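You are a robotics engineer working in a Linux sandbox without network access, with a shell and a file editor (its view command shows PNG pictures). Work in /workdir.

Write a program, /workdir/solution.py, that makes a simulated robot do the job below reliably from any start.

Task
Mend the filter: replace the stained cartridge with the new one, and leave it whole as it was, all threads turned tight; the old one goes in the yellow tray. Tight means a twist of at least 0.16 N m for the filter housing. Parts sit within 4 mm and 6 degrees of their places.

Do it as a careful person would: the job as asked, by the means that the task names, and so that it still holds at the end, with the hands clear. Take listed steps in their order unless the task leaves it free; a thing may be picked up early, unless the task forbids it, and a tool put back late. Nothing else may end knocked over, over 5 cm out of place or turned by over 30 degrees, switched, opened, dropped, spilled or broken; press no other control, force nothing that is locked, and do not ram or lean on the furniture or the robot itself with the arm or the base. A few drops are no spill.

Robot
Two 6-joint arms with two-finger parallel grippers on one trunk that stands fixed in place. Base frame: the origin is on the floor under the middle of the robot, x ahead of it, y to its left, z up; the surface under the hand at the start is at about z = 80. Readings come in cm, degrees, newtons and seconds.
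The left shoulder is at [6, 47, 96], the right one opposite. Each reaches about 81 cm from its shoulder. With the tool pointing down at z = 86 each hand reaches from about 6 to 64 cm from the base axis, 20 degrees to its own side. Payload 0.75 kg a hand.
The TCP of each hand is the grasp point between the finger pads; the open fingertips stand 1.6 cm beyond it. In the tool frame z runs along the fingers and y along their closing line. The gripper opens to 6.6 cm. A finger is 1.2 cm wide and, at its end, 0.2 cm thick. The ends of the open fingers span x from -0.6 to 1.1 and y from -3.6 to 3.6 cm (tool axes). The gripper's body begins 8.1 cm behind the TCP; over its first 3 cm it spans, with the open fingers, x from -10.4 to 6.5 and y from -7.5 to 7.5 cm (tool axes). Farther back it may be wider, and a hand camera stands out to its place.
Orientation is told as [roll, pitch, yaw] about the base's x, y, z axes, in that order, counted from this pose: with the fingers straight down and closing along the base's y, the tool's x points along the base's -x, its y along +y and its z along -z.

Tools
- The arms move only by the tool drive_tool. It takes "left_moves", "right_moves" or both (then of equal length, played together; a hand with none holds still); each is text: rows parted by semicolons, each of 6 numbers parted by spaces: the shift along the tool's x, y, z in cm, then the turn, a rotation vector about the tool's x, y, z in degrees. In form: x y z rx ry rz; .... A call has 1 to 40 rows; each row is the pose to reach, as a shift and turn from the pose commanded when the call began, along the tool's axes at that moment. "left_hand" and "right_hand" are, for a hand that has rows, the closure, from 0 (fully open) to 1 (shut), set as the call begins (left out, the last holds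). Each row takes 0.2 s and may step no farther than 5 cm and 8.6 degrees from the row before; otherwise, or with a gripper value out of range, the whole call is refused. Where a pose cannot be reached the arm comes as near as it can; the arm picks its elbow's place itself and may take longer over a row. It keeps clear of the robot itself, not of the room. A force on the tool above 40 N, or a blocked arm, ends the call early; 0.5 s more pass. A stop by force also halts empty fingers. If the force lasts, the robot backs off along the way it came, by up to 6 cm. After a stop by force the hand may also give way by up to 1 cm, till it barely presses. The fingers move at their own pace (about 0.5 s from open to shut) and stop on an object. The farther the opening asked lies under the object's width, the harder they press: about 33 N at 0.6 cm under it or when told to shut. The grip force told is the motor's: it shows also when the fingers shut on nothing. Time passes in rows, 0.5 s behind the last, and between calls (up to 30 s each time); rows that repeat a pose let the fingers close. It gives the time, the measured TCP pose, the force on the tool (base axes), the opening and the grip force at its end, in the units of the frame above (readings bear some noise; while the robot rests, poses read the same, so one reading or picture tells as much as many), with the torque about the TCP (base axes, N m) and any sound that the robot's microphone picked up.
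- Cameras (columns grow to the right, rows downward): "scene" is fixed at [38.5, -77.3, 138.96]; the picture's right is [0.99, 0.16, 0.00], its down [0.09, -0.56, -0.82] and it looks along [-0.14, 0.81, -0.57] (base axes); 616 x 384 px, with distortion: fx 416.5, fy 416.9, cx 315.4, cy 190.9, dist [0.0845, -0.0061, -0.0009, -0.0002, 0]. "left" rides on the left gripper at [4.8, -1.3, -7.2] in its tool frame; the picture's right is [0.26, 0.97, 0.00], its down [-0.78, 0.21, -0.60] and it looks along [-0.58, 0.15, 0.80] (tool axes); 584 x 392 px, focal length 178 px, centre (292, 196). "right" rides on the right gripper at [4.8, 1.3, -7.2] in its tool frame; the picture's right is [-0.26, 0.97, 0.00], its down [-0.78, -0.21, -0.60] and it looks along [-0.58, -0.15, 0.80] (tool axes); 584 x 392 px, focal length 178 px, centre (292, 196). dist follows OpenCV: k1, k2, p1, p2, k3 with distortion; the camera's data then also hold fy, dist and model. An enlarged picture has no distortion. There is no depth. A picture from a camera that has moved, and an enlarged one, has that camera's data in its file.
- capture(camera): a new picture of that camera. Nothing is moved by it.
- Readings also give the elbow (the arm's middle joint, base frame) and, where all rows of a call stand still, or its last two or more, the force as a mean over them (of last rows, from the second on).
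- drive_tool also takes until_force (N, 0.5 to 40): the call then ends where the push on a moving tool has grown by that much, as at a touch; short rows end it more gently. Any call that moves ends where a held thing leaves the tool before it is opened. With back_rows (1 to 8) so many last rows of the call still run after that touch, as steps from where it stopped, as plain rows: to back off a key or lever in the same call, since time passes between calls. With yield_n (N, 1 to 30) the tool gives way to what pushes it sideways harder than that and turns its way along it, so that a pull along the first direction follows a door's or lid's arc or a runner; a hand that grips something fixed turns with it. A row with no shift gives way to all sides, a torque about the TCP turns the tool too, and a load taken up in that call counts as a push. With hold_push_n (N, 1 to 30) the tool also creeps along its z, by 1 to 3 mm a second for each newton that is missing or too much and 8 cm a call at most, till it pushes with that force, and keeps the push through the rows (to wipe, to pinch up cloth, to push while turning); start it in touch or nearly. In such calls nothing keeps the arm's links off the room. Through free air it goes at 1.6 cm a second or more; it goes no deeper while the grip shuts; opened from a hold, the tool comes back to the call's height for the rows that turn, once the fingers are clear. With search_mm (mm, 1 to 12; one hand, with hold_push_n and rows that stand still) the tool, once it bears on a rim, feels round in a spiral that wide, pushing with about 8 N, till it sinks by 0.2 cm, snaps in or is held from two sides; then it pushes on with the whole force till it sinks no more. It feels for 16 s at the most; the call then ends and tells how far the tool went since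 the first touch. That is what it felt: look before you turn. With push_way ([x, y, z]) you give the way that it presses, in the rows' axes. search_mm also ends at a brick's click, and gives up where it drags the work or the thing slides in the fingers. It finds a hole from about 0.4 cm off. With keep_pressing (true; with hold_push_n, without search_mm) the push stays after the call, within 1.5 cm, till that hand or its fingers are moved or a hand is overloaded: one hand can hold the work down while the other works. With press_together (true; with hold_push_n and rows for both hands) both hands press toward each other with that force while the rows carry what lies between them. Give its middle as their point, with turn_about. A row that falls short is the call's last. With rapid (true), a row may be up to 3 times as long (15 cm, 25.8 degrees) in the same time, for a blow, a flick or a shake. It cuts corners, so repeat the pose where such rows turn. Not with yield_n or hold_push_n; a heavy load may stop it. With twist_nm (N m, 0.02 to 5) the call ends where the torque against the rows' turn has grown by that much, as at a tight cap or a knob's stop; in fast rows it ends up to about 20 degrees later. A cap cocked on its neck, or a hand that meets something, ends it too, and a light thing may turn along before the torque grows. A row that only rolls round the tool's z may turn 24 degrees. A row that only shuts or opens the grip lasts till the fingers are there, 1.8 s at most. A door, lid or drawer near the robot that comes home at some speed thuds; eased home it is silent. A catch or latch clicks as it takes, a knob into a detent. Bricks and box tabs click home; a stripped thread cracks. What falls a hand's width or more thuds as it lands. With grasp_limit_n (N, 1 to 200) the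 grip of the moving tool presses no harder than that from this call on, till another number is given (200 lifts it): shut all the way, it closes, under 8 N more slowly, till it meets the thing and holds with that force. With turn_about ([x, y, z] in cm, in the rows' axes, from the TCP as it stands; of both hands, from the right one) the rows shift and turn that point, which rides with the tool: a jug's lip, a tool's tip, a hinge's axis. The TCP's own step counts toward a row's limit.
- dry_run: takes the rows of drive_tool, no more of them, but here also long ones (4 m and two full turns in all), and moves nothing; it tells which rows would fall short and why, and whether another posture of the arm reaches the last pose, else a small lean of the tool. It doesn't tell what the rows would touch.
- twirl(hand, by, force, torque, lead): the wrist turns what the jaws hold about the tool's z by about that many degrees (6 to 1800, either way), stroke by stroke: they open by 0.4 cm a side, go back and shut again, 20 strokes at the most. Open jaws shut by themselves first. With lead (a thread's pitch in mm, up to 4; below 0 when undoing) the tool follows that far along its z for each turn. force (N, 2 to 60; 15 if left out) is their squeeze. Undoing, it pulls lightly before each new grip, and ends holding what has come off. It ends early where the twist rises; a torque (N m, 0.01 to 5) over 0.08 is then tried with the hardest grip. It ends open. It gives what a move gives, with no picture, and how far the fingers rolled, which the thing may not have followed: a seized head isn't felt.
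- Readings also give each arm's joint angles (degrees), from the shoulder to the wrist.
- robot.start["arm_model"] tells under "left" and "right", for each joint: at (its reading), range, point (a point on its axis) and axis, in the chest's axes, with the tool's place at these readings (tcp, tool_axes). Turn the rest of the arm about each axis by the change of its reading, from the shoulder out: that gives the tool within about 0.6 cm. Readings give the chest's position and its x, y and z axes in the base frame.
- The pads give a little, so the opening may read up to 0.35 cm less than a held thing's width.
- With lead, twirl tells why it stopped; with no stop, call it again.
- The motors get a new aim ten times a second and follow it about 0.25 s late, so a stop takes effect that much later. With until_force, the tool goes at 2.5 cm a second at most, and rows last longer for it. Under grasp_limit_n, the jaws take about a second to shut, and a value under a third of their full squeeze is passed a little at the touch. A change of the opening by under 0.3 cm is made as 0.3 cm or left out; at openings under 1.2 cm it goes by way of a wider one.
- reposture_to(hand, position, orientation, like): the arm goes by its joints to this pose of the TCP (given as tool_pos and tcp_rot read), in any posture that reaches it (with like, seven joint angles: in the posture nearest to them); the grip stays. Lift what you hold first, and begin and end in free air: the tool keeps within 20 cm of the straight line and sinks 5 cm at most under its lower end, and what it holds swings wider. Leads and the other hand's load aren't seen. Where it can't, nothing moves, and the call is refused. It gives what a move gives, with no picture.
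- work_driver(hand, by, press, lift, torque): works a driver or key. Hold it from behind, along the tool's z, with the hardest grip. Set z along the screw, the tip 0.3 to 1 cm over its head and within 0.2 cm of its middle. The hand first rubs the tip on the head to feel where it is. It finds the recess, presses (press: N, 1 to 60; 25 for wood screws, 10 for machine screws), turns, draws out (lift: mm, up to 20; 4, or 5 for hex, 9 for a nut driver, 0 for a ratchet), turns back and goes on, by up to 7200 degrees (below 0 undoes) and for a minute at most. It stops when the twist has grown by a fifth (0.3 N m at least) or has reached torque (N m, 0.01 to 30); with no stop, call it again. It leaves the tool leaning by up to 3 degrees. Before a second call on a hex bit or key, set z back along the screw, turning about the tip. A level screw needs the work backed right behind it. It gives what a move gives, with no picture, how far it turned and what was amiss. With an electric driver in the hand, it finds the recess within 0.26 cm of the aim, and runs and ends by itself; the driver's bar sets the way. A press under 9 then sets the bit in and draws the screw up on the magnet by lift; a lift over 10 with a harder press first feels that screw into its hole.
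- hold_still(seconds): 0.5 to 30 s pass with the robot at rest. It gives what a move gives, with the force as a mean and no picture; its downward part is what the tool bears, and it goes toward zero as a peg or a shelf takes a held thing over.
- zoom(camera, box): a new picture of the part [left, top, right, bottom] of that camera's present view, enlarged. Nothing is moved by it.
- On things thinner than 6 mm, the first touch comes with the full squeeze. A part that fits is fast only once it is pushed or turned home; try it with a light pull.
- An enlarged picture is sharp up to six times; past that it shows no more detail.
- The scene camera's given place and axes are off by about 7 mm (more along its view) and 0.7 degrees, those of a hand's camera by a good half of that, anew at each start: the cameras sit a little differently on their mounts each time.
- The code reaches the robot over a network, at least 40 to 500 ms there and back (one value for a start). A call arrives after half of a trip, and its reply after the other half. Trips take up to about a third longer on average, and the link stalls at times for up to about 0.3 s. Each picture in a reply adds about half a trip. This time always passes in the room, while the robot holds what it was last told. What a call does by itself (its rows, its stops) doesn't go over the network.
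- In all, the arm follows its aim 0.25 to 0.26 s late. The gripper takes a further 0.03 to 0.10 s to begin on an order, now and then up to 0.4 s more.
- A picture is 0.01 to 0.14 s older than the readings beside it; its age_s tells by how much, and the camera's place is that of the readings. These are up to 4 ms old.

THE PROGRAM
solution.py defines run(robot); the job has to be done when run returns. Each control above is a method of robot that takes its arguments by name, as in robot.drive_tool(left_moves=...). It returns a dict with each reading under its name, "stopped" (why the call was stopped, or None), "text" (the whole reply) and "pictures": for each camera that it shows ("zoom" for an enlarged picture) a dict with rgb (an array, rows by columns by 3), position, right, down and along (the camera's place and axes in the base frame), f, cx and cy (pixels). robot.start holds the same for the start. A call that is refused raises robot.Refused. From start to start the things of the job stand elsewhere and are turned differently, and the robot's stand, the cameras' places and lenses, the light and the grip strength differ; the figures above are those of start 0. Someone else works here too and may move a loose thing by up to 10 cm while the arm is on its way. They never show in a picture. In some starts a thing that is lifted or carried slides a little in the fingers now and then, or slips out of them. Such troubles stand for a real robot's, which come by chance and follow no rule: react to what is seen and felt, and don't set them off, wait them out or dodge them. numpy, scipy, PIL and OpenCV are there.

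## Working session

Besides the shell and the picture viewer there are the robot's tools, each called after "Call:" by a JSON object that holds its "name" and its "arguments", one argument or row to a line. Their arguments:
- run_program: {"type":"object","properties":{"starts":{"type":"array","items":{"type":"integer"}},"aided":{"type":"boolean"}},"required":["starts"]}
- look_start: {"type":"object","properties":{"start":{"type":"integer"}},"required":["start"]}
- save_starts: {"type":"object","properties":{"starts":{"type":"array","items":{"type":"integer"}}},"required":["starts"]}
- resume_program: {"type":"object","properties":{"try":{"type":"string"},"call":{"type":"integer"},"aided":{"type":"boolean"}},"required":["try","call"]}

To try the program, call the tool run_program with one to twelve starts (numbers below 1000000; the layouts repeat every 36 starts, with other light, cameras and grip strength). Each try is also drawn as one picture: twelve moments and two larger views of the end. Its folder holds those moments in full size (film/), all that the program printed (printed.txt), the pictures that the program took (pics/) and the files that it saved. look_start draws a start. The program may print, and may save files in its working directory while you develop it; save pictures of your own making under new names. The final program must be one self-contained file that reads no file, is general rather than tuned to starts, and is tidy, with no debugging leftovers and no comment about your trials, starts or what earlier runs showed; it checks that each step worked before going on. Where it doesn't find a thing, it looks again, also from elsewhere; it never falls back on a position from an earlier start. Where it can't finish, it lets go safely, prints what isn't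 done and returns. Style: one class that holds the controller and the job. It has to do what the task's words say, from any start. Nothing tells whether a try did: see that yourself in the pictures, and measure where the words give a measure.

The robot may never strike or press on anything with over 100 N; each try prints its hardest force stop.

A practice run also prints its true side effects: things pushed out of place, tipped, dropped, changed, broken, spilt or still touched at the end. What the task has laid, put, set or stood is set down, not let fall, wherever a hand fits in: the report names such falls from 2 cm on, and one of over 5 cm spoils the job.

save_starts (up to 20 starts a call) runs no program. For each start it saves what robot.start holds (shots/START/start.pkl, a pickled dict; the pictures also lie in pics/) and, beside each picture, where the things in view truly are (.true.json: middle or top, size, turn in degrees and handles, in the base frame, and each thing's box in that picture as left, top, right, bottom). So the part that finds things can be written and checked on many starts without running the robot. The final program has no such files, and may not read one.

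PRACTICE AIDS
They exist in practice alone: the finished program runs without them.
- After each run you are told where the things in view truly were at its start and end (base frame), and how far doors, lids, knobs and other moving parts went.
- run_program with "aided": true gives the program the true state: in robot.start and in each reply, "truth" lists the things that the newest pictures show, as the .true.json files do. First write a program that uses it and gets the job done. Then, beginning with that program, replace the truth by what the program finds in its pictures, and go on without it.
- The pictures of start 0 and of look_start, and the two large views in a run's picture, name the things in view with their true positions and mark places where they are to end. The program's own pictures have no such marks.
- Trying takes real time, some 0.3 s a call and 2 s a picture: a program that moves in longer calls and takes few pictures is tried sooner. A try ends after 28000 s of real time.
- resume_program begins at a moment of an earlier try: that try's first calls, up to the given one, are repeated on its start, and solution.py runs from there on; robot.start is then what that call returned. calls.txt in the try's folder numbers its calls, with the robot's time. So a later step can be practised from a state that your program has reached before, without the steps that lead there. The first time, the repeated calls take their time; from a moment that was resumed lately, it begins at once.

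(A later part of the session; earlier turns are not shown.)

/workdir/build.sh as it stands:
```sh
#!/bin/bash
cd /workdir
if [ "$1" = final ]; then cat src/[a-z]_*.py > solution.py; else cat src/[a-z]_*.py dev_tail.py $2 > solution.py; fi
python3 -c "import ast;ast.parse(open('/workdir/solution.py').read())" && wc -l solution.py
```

```bash
cd /workdir && sed -n 330,740p src/d_job.py
```

```text
                views.append(self.mask_fingers(arm.camera))
                placed.append((arm, arm.angles, arm.camera))
        scale = self.true_scale()
        views = [rescaled(view, scale) for view in views]
        self.adopt(views, placed)
        self.bare = bare_counter(views)
        self.find(self.new, views)
        self.find(self.tray, views)
        foot = np.r_[self.housing.pose[0][:2], PLATE_TOP]
        yaw = min(range(0, 360, 5), key=lambda yaw: room_at(
            self.bare, foot + 0.9 * self.plate.pieces[0] @ turn([0, 0, yaw]).T).mean())
        self.plate.pose = fit_part(self.plate, (foot, turn([0, 0, yaw])), views, self.plate.freedom, 1.5)[0]
        width = self.bare.mean(1)
        self.front_edge = CHART_ORIGIN[0] + CELL * np.argmax(width > 0.3 * width.max())
        cells = CHART_POINTS[::16, ::16][self.bare[::16, ::16] == 0]
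        cells = cells[(cells[:, 0] > self.front_edge + 3) & (distances(cells, self.posts()).min(1) > 3.5)]
        self.clutter = np.c_[cells[:, :2], np.tile([2.0, CLUTTER_TOP], (len(cells), 1))]

    def true_scale(self):
        """By how much the chart has to be stretched for the housing to stand at its known height."""
        self.find(self.housing)
        views, scale = self.look_at(self.housing), 1.0
        height = np.mean([arm.camera.pos[2] for arm in self.arms]) - COUNTER + 5
        for _ in range(5):
            self.housing.pose = fit_part(self.housing, self.housing.pose, [rescaled(view, scale) for view in views],
                                         self.housing.freedom, 0.5)[0]
            scale = np.clip(scale + (PLATE_TOP - self.housing.pose[0][2]) / height, 0.95, 1.05)
        return scale

    def adopt(self, views, shots):
        """Take these views, the scene camera's first, as the truth that later pictures are placed by."""
        self.chart = draw_chart(views)
        self.scene = posed(self.scene, views[0].pos, views[0].rot)
        for arm in self.arms:
            arm.fixes = [(shot[1], view) for shot, view in zip(shots, views[1:]) if shot[0] is arm]
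            arm.camera_at, arm.camera = arm.fixes[-1]
            self.calibrate(arm)
            self.calibrate(arm)

    def seat(self):
        return self.plate.pose[0]

    def move_seat(self, part):
        """The base is loose, so its place follows from whatever was last seen on it."""
        if not upright(part.pose) or part.pose[0][2] < PLATE_TOP - 1:
            raise RuntimeError(f'the {part.name} is no longer on the base')
        foot, axes = np.r_[part.pose[0][:2], PLATE_TOP], self.plate.pose[1]
        if np.linalg.norm(foot - self.seat()) > 2:
            guesses = [(foot, turn([0, 0, yaw]) @ axes) for yaw in range(-60, 61, 20)]
            axes = (self.measure(self.plate, guesses, self.look(foot, 14.0), anywhere=True) or self.plate.pose)[1]
        self.plate.pose = foot, axes

    # ------------------------------------------------------------ planning

    def posts(self, without=None, around=None):
        """What is in the way, as upright posts, leaving out a part and whatever stands right at a point."""
        seat, axes = self.plate.pose
        posts = [[*along(part, share)[:2], part.radius, summit(part)] for share in (0.2, 0.5, 0.8)
                 for part in (self.housing, self.old, self.new) if part is not without and part.pose]
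        posts.append([*self.tray.pose[0][:2], 7.0, summit(self.tray)])
        posts = np.r_[posts, np.c_[seat[:2] + BASE_POSTS[:, :2] @ axes[:2, :2].T, BASE_POSTS[:, 2:]], self.clutter]
        return posts if around is None else posts[np.linalg.norm(posts[:, :2] - around[:2], axis=1) > 1]

    def safe_height(self, arm, poses):
        """The least height of the TCP at which, in all these poses, the hand and its load pass over everything."""
        posts, heights = self.posts(arm.load), []
        shape = np.r_[FINGERS, PALM, arm.hold[0] + arm.load.points @ arm.hold[1].T]
        for pos, rot in poses:
            points = np.r_[pos[:2], 0] + shape @ rot.T
            ground = np.where(distances(points, posts) < ROOM, posts[:, 3], COUNTER + 1).max(1)
            heights.append((ground + ROOM - points[:, 2]).max())
        return max(heights)

    def approach(self, arm, part, foot, lean):
        """The cost and the heading of the best way to hold a part at a place and at carrying height above it."""
        posts = self.posts(part, foot)
        headings = bearing(arm, foot) + np.array([0, 15, -15, 30, -30, 50, -50, 70, -70])
        return min((effort(arm, gripping(foot + part.grip * UP, heading, lean, part.depth), posts, CARRY_HEIGHT - foot[2]), heading)
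                   for heading in headings)

    def choose(self, part, goal):
        """The arm and the lean of its fingers that suit both ends of a part's way."""
        ways = [(lean + sum(self.approach(arm, part, foot, lean)[0] for foot in (part.pose[0], goal(arm, None))), k, lean)
                for k, arm in enumerate(self.arms) for lean in range(0, 61, 5)]
        cost, k, lean = min(ways)
        if cost > 400:
            raise RuntimeError(f'the {part.name} cannot be reached')
        return self.arms[k], lean

    def parking_place(self, arm, views):
        """A bare spot of the counter near the filter, on the arm's side and out of everything's way."""
        cells = CHART_POINTS[::4, ::4].reshape(-1, 3)

        def distance(point):
            return np.linalg.norm(cells[:, :2] - point[:2], axis=1)

        sight = unit(arm.shoulder - self.seat())
        spout = self.seat()[:2] + self.plate.pose[1][:2, :2] @ BASE_POSTS[-1, :2]
        keep_off = ((self.seat(), 14), (self.new.pose[0], 13), (self.tray.pose[0], 13), (spout, 10),
                    (self.seat() + 13 * sight, 7), ((self.seat() + self.new.pose[0]) / 2, 9))
        cost = (0.15 * distance(self.seat()) + 0.15 * distance(arm.shoulder) + 0.1 * cells[:, 0]
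                + 1.5 * np.maximum(0, 6.5 - room_at(self.bare, cells)) ** 2
                + 0.3 * np.maximum(0, self.front_edge + 14 - cells[:, 0]) ** 2
                + sum(np.maximum(0, keep - distance(point)) ** 2 for point, keep in keep_off))
        return cells[np.argmin(cost)]

    def tray_place(self, arm, views):
        if views:
            self.find(self.tray, views)
        return np.r_[self.tray.pose[0][:2], TRAY_FLOOR]

    def cartridge_seat(self, arm, views):
        if views:
            pos, rot = self.held(arm)
            for view in views:
                view.hidden = [*view.hidden, pos + self.new.points @ rot.T]
            self.boss.pose = self.seat(), UPRIGHT
            self.find(self.boss, views)
            self.move_seat(self.boss)
        return self.seat() + self.new.rest * UP

    def housing_seat(self, arm, views):
        if views:
            self.find(self.new, views)
            self.move_seat(self.new)
        return self.seat() + THREAD_LENGTH * UP

    # ------------------------------------------------------------ carrying parts

    def held(self, arm):
        return join(self.tool(arm), arm.hold)

    def holding(self, arm, foot, heading, lean):
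        """The tool's pose that stands the held part upright on a point."""
        rot = leaning(heading, lean)
        rot = turn(np.degrees(np.cross(rot @ arm.hold[1][:, 2], UP))) @ rot
        return foot - rot @ arm.hold[0], rot

    def check_hold(self, arm, views=None):
        """See how the part sits in the fingers; it may have slid."""
        part = arm.load
        views = views or self.look(self.held(arm)[0] + (part.top / 2 - 1) * UP, part.top / 2 + 4)
        pos, rot = self.held(arm)
        guesses = [(pos - slide * rot[:, 2], rot) for slide in np.arange(0, 4.1, 0.8)]
        frame = pos + part.grip * rot[:, 2], turn([0, 0, heading_and_lean(self.tool(arm)[1])[0]])
        pose = self.measure(part, guesses, views, freedom=[0.4, 0.2, 0.6, 1.5, 3, 0.01], frame=frame)
        if pose is None:
            raise InterruptedError(f'the {part.name} is not seen in the fingers')
        arm.hold = between(self.tool(arm), pose)

    def hover(self, arm, part, heading, lean):
        """Stand above a part and look at it again. Tells whether it is still about where it was."""
        self.travel(arm, gripping(np.r_[along(part, SIDE_GRIP)[:2], summit(part) + 3.2], heading, lean))
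        return self.find(part)

    def take(self, arm, part, pose):
        self.go(arm, pose, within=0.15, pace=0.3)
        self.grip(arm, part.width)
        self.relax(arm)
        arm.load, arm.origin, arm.hold = part, self.tool(arm), between(self.tool(arm), part.pose)

    def release(self, arm):
        """Open the fingers, draw them off the part that has been set down and see how it stands."""
        part, arm.load = arm.load, None
        part.pose = self.held(arm)
        self.jaws(arm, 0.0)
        pose = self.tool(arm)
        self.go(arm, raised(pose, summit(part) + 3.2 - (pose[0] + PAD_DEPTH * pose[1][:, 2])[2]), within=0.5, pace=0.3)
        self.find(part)

    def pick(self, arm, part, heading, lean):
        """From above a part, grip it and lift it clear. Tells whether it came away."""
        foot = part.pose[0]
        pose = gripping(foot + part.grip * UP, heading, lean, part.depth)
        tips = (pose[0] + 1.6 * pose[1][:, 2])[2] - foot[2]
        self.go(arm, raised(pose, part.shoulder + 1 - tips), pace=0.6)
        self.take(arm, part, pose)
        self.drive(arm, glide(arm, arm.origin, raised(arm.origin, 1), 0.4))
        seated = foot[2] > PLATE_TOP - 1
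        if part is self.housing and seated and self.tool(arm)[0][2] < arm.origin[0][2] + 0.3:
            self.let_go(arm)
            return False
        top = self.safe_height(arm, [arm.origin]) - arm.origin[0][2]
        for rise in np.r_[np.arange(3.0, top - 1 if seated else 0, 2.0), top]:
            self.drive(arm, glide(arm, self.tool(arm), raised(arm.origin, rise), 0.4), free=True)
        self.check_hold(arm)
        return True

    def carry(self, arm, part, goal, lean):
        """Bring the held part above its goal and look at both again. Gives the heading and the height above the goal."""
        for _ in range(4):
            foot = goal(arm, None)
            heading = self.approach(arm, part, foot, lean)[1]
            pose = self.holding(arm, foot, heading, lean)
            rise = self.safe_height(arm, [pose]) - pose[0][2]
            self.travel(arm, raised(pose, rise))
            views = self.look(foot + (rise + part.top) / 2 * UP, (rise + part.top) / 2 + 4)
            self.check_hold(arm, views)
            if np.linalg.norm(goal(arm, views) - foot) < 1.5:
                return heading, rise
        raise InterruptedError(f'the place for the {part.name} does not stay where it is')

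    def put(self, arm, part, goal, lean):
        """Set the held part down at its goal, trying a little aside if it rests on a rim. Tells whether it stands there."""
        for aside in 0.25 * np.array([(0, 0, 0), (-1, 0, 0), (1, 0, 0), (0, 1, 0), (0, -1, 0)]):
            heading, rise = self.carry(arm, part, goal, lean)
            foot = goal(arm, None) + aside
            seated = foot[2] > PLATE_TOP
            gap = SPIGOT_TOP + 0.6 - foot[2] if part is self.new else 1.2
            for height in np.linspace(gap, rise - 0.7, 5 if seated and part is self.housing else 1)[::-1]:
                self.go(arm, self.holding(arm, foot + height * UP, heading, lean), within=0.15, pace=0.6)
            self.check_hold(arm)
            self.go(arm, self.holding(arm, foot + gap * UP, heading, lean), within=0.08 if seated else 0.3)
            self.sink(arm, self.holding(arm, foot, heading, lean), 0.8 if part is self.new else 0.4)
            if self.held(arm)[0][2] < foot[2] + 0.8:
                self.release(arm)
                off = part.pose[0] - foot
                return upright(part.pose) and np.linalg.norm(off[:2]) < 2.0 and abs(off[2]) < (0.35 if seated else 1.0)
        raise InterruptedError(f'the {part.name} does not go down')

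    def transfer(self, part, goal):
        """Take a part to its goal; goal(arm, views) gives the place of its foot, anew if it is given views.

        Tells whether it got there; it does not if it is the housing and hangs on its thread."""
        seen = True
        for _ in range(12):
            try:
                if not seen:
                    self.find(part)
                    seen = True
                if not upright(part.pose):
                    if part is self.old and self.lies_in_tray(part):
                        return True
                    self.rescue(part)
                    continue
                arm, lean = self.choose(part, goal)
                heading = self.approach(arm, part, part.pose[0], lean)[1]
                self.make_way(arm, part.pose[0], goal(arm, None))
                if not self.hover(arm, part, heading, lean):
                    continue
                if not self.pick(arm, part, heading, lean):
                    return False
                if self.put(arm, part, goal, lean):
                    return True
            except InterruptedError:
                self.recover()
                seen = False
        raise RuntimeError(f'the {part.name} does not get to its place')

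    # ------------------------------------------------------------ parts that have fallen over

    def lies_in_tray(self, part):
        ends = (np.array([along(part, 0), along(part, 1)]) - self.tray.pose[0]) @ self.tray.pose[1]
        return (np.abs(ends) < [6.5, 5.3, 3.8]).all()

    def rescue_effort(self, arm, pose, posts):
        """As effort, but better not over the clutter at all, for its height is only a guess."""
        if max(strain(arm, pose), strain(arm, raised(pose, 6))) > 1.15:
            return np.inf
        return effort(arm, pose, posts, 6) + effort(arm, pose, self.clutter + [0, 0, 0, 12], 6) / 8

    def standing_ends(self, part, spots, posts):
        """For each grip that can stand a lying part up, the cost and the tool's pose of the best place to do so."""
        ends = {}
        for (k, arm), (side, lean) in product(enumerate(self.arms), SIDE_GRIPS[:4]):
            poses = [gripping(spot + SIDE_GRIP * part.top * UP, bearing(arm, spot) + aside, lean + 90 * side)
                     for spot in spots for aside in (-120, -100, -80, -55, -30, 0, 30, 55, 80, 100, 120)]
            ends[k, (side, lean)] = cheapest((self.rescue_effort(arm, pose, posts), pose) for pose in poses)
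        return ends

    def better_places(self, part, spots, posts, ends):
        """Poses in which a part could lie, each with the cost of standing it up from there."""
        places = []
        for spot, azimuth in product(spots, range(0, 360, 30)):
            pose = spot + part.radius * UP - SIDE_GRIP * part.top * lying(azimuth)[:, 2], lying(azimuth)
            if distances(pose[0] + np.outer([0.1, 0.9], part.top * pose[1][:, 2]), posts).min() > part.radius:
                cost = min(ends[k, grip][0] + self.rescue_effort(self.arms[k], side_grip(part, pose, *grip), posts)
                           for k, grip in ends)
                places.append((cost, pose))
        return [place for place in places if place[0] < 400]

    def plan_rescue(self, part):
        """The arm, its grip and its last pose that best stand a lying part up, or else lay it down to suit that.

        The stained cartridge is simply laid in the tray."""
        posts, ends = self.posts(part), {}
        if part is self.old:
            middle, posts = self.tray_place(None, None) + part.radius * UP, self.posts(part, self.tray.pose[0])
            axes = [lying(turn_vector(self.tray.pose[1])[2] + yaw) for yaw in (-25, 0, 25, 155, 180, 205)]
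            places = [(0, (middle - SIDE_GRIP * part.top * rot[:, 2], rot)) for rot in axes]
        else:
            spots = CHART_POINTS[::32, ::32].reshape(-1, 3)
            spots = spots[(spots[:, 0] > self.front_edge + 8) & (np.linalg.norm(spots - self.seat(), axis=1) < 35)]
            spots = spots[distances(spots, posts).min(1) > part.radius + 1.5]
            ends = self.standing_ends(part, spots, posts)
            places = self.better_places(part, spots, posts, ends)
        ways, tilt = [], np.degrees(np.arcsin(part.pose[1][2, 2]))
        for (k, arm), (side, lean) in product(enumerate(self.arms), SIDE_GRIPS):
            start = side_grip(part, part.pose, side, lean + side * tilt)
            cost = self.rescue_effort(arm, start, self.posts(part))
            if cost < np.inf:
                lays = [(60 + later + self.rescue_effort(arm, end, posts), end)
                        for later, pose in places for end in [side_grip(part, pose, side, lean)]]
                for more, end in (cheapest(lays), ends.get((k, (side, lean)), (np.inf, None))):
                    if more < np.inf and max(strain(arm, raised(pose, 12)) for pose in glide(arm, start, end)) < 1.2:
                        ways.append((cost + more, (arm, side, lean + side * tilt, end)))
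        if not ways:
            raise RuntimeError(f'the {part.name} has fallen out of reach')
        return cheapest(ways)[1]

    def rescue(self, part):
        """Lay the stained cartridge in the tray, or bring another part a step nearer to standing on the counter."""
        arm, side, lean, end = self.plan_rescue(part)
        start = side_grip(part, part.pose, side, lean)
        self.make_way(arm, start[0], wrist(arm, start), end[0], wrist(arm, end))
        if self.hover(arm, part, heading_and_lean(start[1])[0], lean):
            self.take(arm, part, side_grip(part, part.pose, side, lean))
            self.travel(arm, raised(end, 3))
            if upright(self.held(arm)):
                self.check_hold(arm)
                end = self.holding(arm, np.r_[self.held(arm)[0][:2], COUNTER], *heading_and_lean(end[1]))
            self.go(arm, raised(end, 1.2), within=0.3)
            self.sink(arm, end, 0.4)
            self.release(arm)

    # ------------------------------------------------------------ the thread

    def take_knob(self):
        """Bring the open fingers round the housing's knob. Gives the arm, its lean and how far it turns to each side."""
        for _ in range(4):
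            foot = self.housing.pose[0]
            arm = min(self.arms, key=lambda arm: np.linalg.norm(foot - arm.shoulder))
            knob, heading = foot + KNOB * UP, bearing(arm, foot)
            stances = [(lean, sweep) for lean in range(0, 46, 3) for sweep in (80, 60, 45, 30)
                       if strain(arm, gripping(knob + THREAD_LENGTH * UP, heading + sweep, lean)) < 1]
            if not stances:
                raise RuntimeError('the housing cannot be reached')
            lean, sweep = min(stances, key=lambda stance: stance[0] + 600 / stance[1])
            steep = next(lean + more for more in range(0, 90, 5)
                         if strain(arm, gripping(knob + 5 * UP, heading, lean + more)) < 0.9)
            self.make_way(arm, foot)
            if self.hover(arm, self.housing, heading, steep):
                self.move_seat(self.housing)
                knob = self.housing.pose[0] + KNOB * UP
                self.go(arm, gripping(knob + 0.3 * UP, heading, steep), within=0.2, pace=0.5)
                return arm, lean, sweep
        raise RuntimeError('the housing does not stay in its place')

    def swing(self, arm, lean, start, end, pace, lift=(0, 0), **options):
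        """Turn the hand about the housing's axis, between two headings counted from the arm's bearing."""
        knob = self.housing.pose[0] + KNOB * UP
        self.drive(arm, [gripping(knob + np.interp(share, (0, 1), lift) * UP, bearing(arm, knob) + start + share * (end - start), lean)
                         for share in eased(abs(end - start) / pace)], **options)

    def regrip(self, arm, lean, start):
        """With open fingers, go back to where a stroke starts, see where the housing is now and grip its knob."""
        heading = bearing(arm, self.seat())
        self.swing(arm, lean, heading_and_lean(self.tool(arm)[1], heading)[0] - heading, start, 7, (0.2, 0.2), free=True)
        if not self.find(self.housing):
            raise InterruptedError('the housing is not where it was')
        self.move_seat(self.housing)
        self.go(arm, gripping(self.housing.pose[0] + KNOB * UP, heading + start, lean))
        self.grip(arm, KNOB_WIDTH)

    def unscrew(self, angle):
        """Turn the housing up in strokes, by this angle at least, and see that it has risen."""
        arm, lean, sweep = self.take_knob()
        for stroke in range(1, int(900 / sweep)):
            self.regrip(arm, lean, -sweep)
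            self.tight_height = self.tight_height or self.housing.pose[0][2]
            self.swing(arm, lean, -sweep, sweep, 5)
            self.jaws(arm, 0.0)
            if 2 * sweep * stroke > angle:
                self.swing(arm, lean, sweep, 0, 7, (0.3, 0.3), free=True)
                self.find(self.housing)
                if self.housing.pose[0][2] > self.tight_height + 0.7 * THREAD_LENGTH:
                    return
        raise RuntimeError('the housing does not come loose')

    def take_housing_off(self):
        for angle in (360 * THREAD_LENGTH / THREAD_PITCH + 70, 180, 360):
            self.persist(self.unscrew, angle)
            self.old.pose = self.seat() + self.old.rest * UP, UPRIGHT
            self.find(self.new)
            self.find(self.tray)
            if self.transfer(self.housing, self.parking_place):
                return
        raise RuntimeError('the housing does not come off its thread')

    def screw_tight(self):
        """Turn the housing down in strokes; near its seat go in small steps and read the twist after each."""
        arm, lean, sweep = self.take_knob()
        for _ in range(int(900 / sweep)):
            self.regrip(arm, lean, sweep)
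            at, twist = sweep, 0.0
            step = 360 * (self.housing.pose[0][2] - self.tight_height) / THREAD_PITCH - 130
            while at > -sweep and twist < TIGHT:
                end = max(-sweep, at - max(step, np.interp(twist, (0.08, 0.3), (8, 2))))
                self.swing(arm, lean, at, end, 5, [-0.1 - (sweep - angle) * THREAD_PITCH / 360 for angle in (at, end)])
                at, step, twist = end, 0, -arm.twist / np.cos(np.radians(lean))
            self.relax(arm)
            self.jaws(arm, 0.0)
            if twist >= TIGHT:
                self.find(self.housing)
                if self.housing.pose[0][2] < self.tight_height + 0.15:
                    return
        raise RuntimeError('the housing does not get tight')


def run(robot):
    FilterMender(robot).run()
```

```bash
cd /workdir && cat dev_tail.py rep.sh t_ins.py ed.py
```

```text
# ======== development logging (not part of the final file)
import pickle, time, traceback, sys, io
np.set_printoptions(precision=2, suppress=True, linewidth=220)
LOG = open('log.txt', 'w', buffering=1)
NAMES = {'housing': 'filter housing', 'stained cartridge': 'stained cartridge', 'new cartridge': 'cartridge', 'tray': 'yellow tray'}


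def log(*a):
    print(*a, file=LOG)


class Spy:
    def __init__(self, robot):
        self.r, self.start, self.Refused, self.n, self.truth, self.last = robot, robot.start, robot.Refused, 0, {}, robot.start
        self.take(robot.start)

    def take(self, o):
        for t in o.get('truth') or []:
            self.truth[t['name']] = t
        if 'clock' in o:
            self.last = o

    def __getattr__(self, name):
        def call(**k):
            self.n += 1
            o = getattr(self.r, name)(**k)
            self.take(o)
            if o.get('stopped'):
                log('  !! STOP', self.n, o['stopped'])
            for line in o['text'].split('\n'):
                if any(w in line for w in ('sound', 'heard', 'short', 'microphone', 'thud', 'crack', 'click')):
                    log('  !!', self.n, line[:200])
            return o
        return call


class Dev(FilterMender):
    looks = 0
    def tr(self, part):
        t = self.robot.truth.get(NAMES.get(part.name, 'water filter base'))
        return '' if not t else f"T {t['centre'][:2]} z{t['foot_top_z'][0]} yaw{t['yaw']} tilt{t['tilt']}"

    def at(self):
        return f"[{self.robot.n} t{self.robot.last['clock']:.0f}]"

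    def measure(self, part, guesses, views, anywhere=False, freedom=None, frame=None):
        pose = super().measure(part, guesses, views, anywhere, freedom, frame); reach = 1.5 if anywhere else 0.8
        fits = FITS[-len(guesses):] if guesses else []
        best = max(fits, key=lambda f: sum(f[1])) if fits else None
        Dev.looks += 1
        if best:
            log(self.at(), f'm{Dev.looks}', part.name, 'OK' if pose else 'NONE', best[0][0], 'ax', np.degrees(best[0][1][:2, 2]), np.round(best[1], 2), self.tr(part))
        if SAVE:
            vs = [{k: (cv2.imencode('.png', v)[1] if k == 'rgb' else v) for k, v in vars(w).items() if k != 'tints'} for w in views]
            pickle.dump((part.name, guesses, vs, freedom, reach, pose), open(f'm{Dev.looks}.pkl', 'wb'))
        return pose

    def fix(self, arm):
        g = true_camera(arm, arm.angles, arm.errors); n = arm.fixes[-1] if arm.fixes else None
        ok = super().fix(arm); v = arm.camera
        if not ok: log(self.at(), '  fix', arm.hand, 'FAILED')
        else: log(self.at(), '  fix', arm.hand[0], v.pos - g[0], turn_vector(v.rot @ g[1].T), 'sp %.2f' % v.spread[:3].max())
        return ok

    def true_scale(self):
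        s = super().true_scale(); log('== scale', round(s, 4)); return s

    def go(self, arm, pose, within=0.1, pace=1.0):
        n = self.robot.n
        super().go(arm, pose, within, pace)
        t = self.tool(arm); o = self.robot.last
        log(self.at(), '  go', arm.hand[0], pose[0], np.round(heading_and_lean(pose[1])), 'n', self.robot.n - n, 'err', t[0] - pose[0], '%.2f' % np.linalg.norm(turn_vector(t[1] @ pose[1].T)), 'F', o[arm.hand + '_force'])

    def drive(self, arm, poses, free=False, **options):
        super().drive(arm, poses, free, **options)
        if not free:
            t = self.tool(arm); o = self.robot.last
            log(self.at(), '    dr', arm.hand[0], poses[-1][0], 'err', t[0] - poses[-1][0], turn_vector(t[1] @ poses[-1][1].T), 'F', o[arm.hand + '_force'], 'T', o[arm.hand + '_ft_torque'], 'w', arm.width, 'tw %.2f' % arm.twist)

    def jaws(self, arm, closure):
        p = self.tool(arm)[0]
        super().jaws(arm, closure)
        log(self.at(), '  jaws', closure, arm.width, self.robot.last[arm.hand + '_grasp_force'], 'moved', self.tool(arm)[0] - p, 'F', self.robot.last[arm.hand + '_force'], 'T', self.robot.last[arm.hand + '_ft_torque'])

    def choose(self, part, goal):
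        arm, lean = super().choose(part, goal)
        log(self.at(), '== choose', part.name, arm.hand, lean, goal(arm, None))
        self.keep()
        return arm, lean

    def plan_rescue(self, part):
        self.keep()
        way = super().plan_rescue(part)
        log(self.at(), '== rescue', part.name, way[0].hand, way[1], round(way[2]), way[3][0], np.round(heading_and_lean(way[3][1])))
        return way

    def take_knob(self):
        self.keep()
        out = super().take_knob()
        log(self.at(), '== knob', out[0].hand, out[1:])
        return out

    def survey(self):
        super().survey()
        log('== plate yaw', turn_vector(self.plate.pose[1])[2].round(1), 'scene', self.scene.pos - self.robot.start['pictures']['scene']['position'])
        for a in self.arms: log('  ', a.hand, len(a.fixes), a.errors, 'cost', (fix_misfit(a, a.errors) ** 2).sum().round())
        cv2.imwrite('bare.png', np.clip(self.bare * 30 + (self.bare > 0) * 50, 0, 255).astype(np.uint8))

    def keep(self):
        if SAVE:
            pickle.dump({k: v for k, v in vars(self).items() if k not in ('robot', 'transfer')}, open(f'state{self.robot.n}.pkl', 'wb'))


FITS, _fit = [], fit_part
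def fit_part(*a, **k):
    FITS.append(_fit(*a, **k))
    return FITS[-1]


SAVE = True
def run(robot):
    job = Dev(Spy(robot))
    try:
        job.run()
    except Exception:
        log(traceback.format_exc()); print(traceback.format_exc()[-600:])
    log('cpu', time.process_time(), 'calls', job.robot.n, 'clock', job.robot.last['clock'])


_print = print
def print(*a, **k):
    if 'file' not in k and sys.exc_info()[0]:
        log(traceback.format_exc())
    _print(*a, **k)
#!/bin/bash
# compact report of runs: rep.sh 021
for d in /workdir/runs/$1_start*; do echo "--- $(basename $d) $(tail -1 $d/log.txt)"; grep -E "!!|NONE|FAILED|Error" $d/log.txt | cut -c1-${2:-150} | head -${3:-8}
grep -E "==" $d/log.txt | sed -E 's/^\[[0-9]+ t[0-9]+\] //; s/== //; s/choose //; s/ cartridge//; s/ scene.*//; s/ \[.*//' | tr '\n' ';'; echo; grep "  dr" $d/log.txt | tail -7 | sed 's/.*tw//' | tr '\n' ' '; echo; done
import re,glob,sys,numpy as np
np.set_printoptions(precision=2,suppress=True,linewidth=200)
f=lambda s:np.array([float(x) for x in s.replace(',',' ').split()])
for d in sorted(sum([glob.glob(f'runs/{r}_start*') for r in sys.argv[1:]],[])):
    L=open(d+'/log.txt').read().split('\n')
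    for i,l in enumerate(L):
        if 'boss OK' in l:
            b=f(re.search(r'OK \[(.*?)\]',l)[1]); sh=re.search(r'\] \[([^\]]*)\] T',l)
            rest=L[i+1:i+40]; k=next((j for j,x in enumerate(rest) if 'jaws 0' in x),None)
            if k is None: continue
            c=[x for x in rest[:k] if 'new cartridge OK' in x]; e=[x for x in rest[k:] if 'new cartridge' in x]
            if not c or not e: continue
            ce,ct=f(re.search(r'OK \[(.*?)\]',c[-1])[1]),f(re.search(r'T \[(.*?)\]',c[-1])[1])
            errs=np.array([f(re.search(r'err \[(.*?)\]',x)[1]) for x in rest[:k] if ' dr ' in x])
            ee=f(re.search(r'(?:OK|NONE) \[(.*?)\]',e[0])[1])
            print(d[5:].ljust(12),'after-boss',(ee-b)[:2],'z%.2f'%ee[2],'| z',errs[:,2]) 
def edit(p,*pairs):
    p='/workdir/'+p
    s=open(p).read()
    for a,b in pairs:
        if isinstance(a,tuple):
            i=s.index(a[0]); j=s.index(a[1],i) if a[1] else len(s); s=s[:i]+b+s[j:]
        else:
            assert s.count(a)==1,(a,s.count(a)); s=s.replace(a,b)
    open(p,'w').write(s)
```

```bash
cd /workdir && ./build.sh && cp -r src old/src_030
```

```text
1524 solution.py
```

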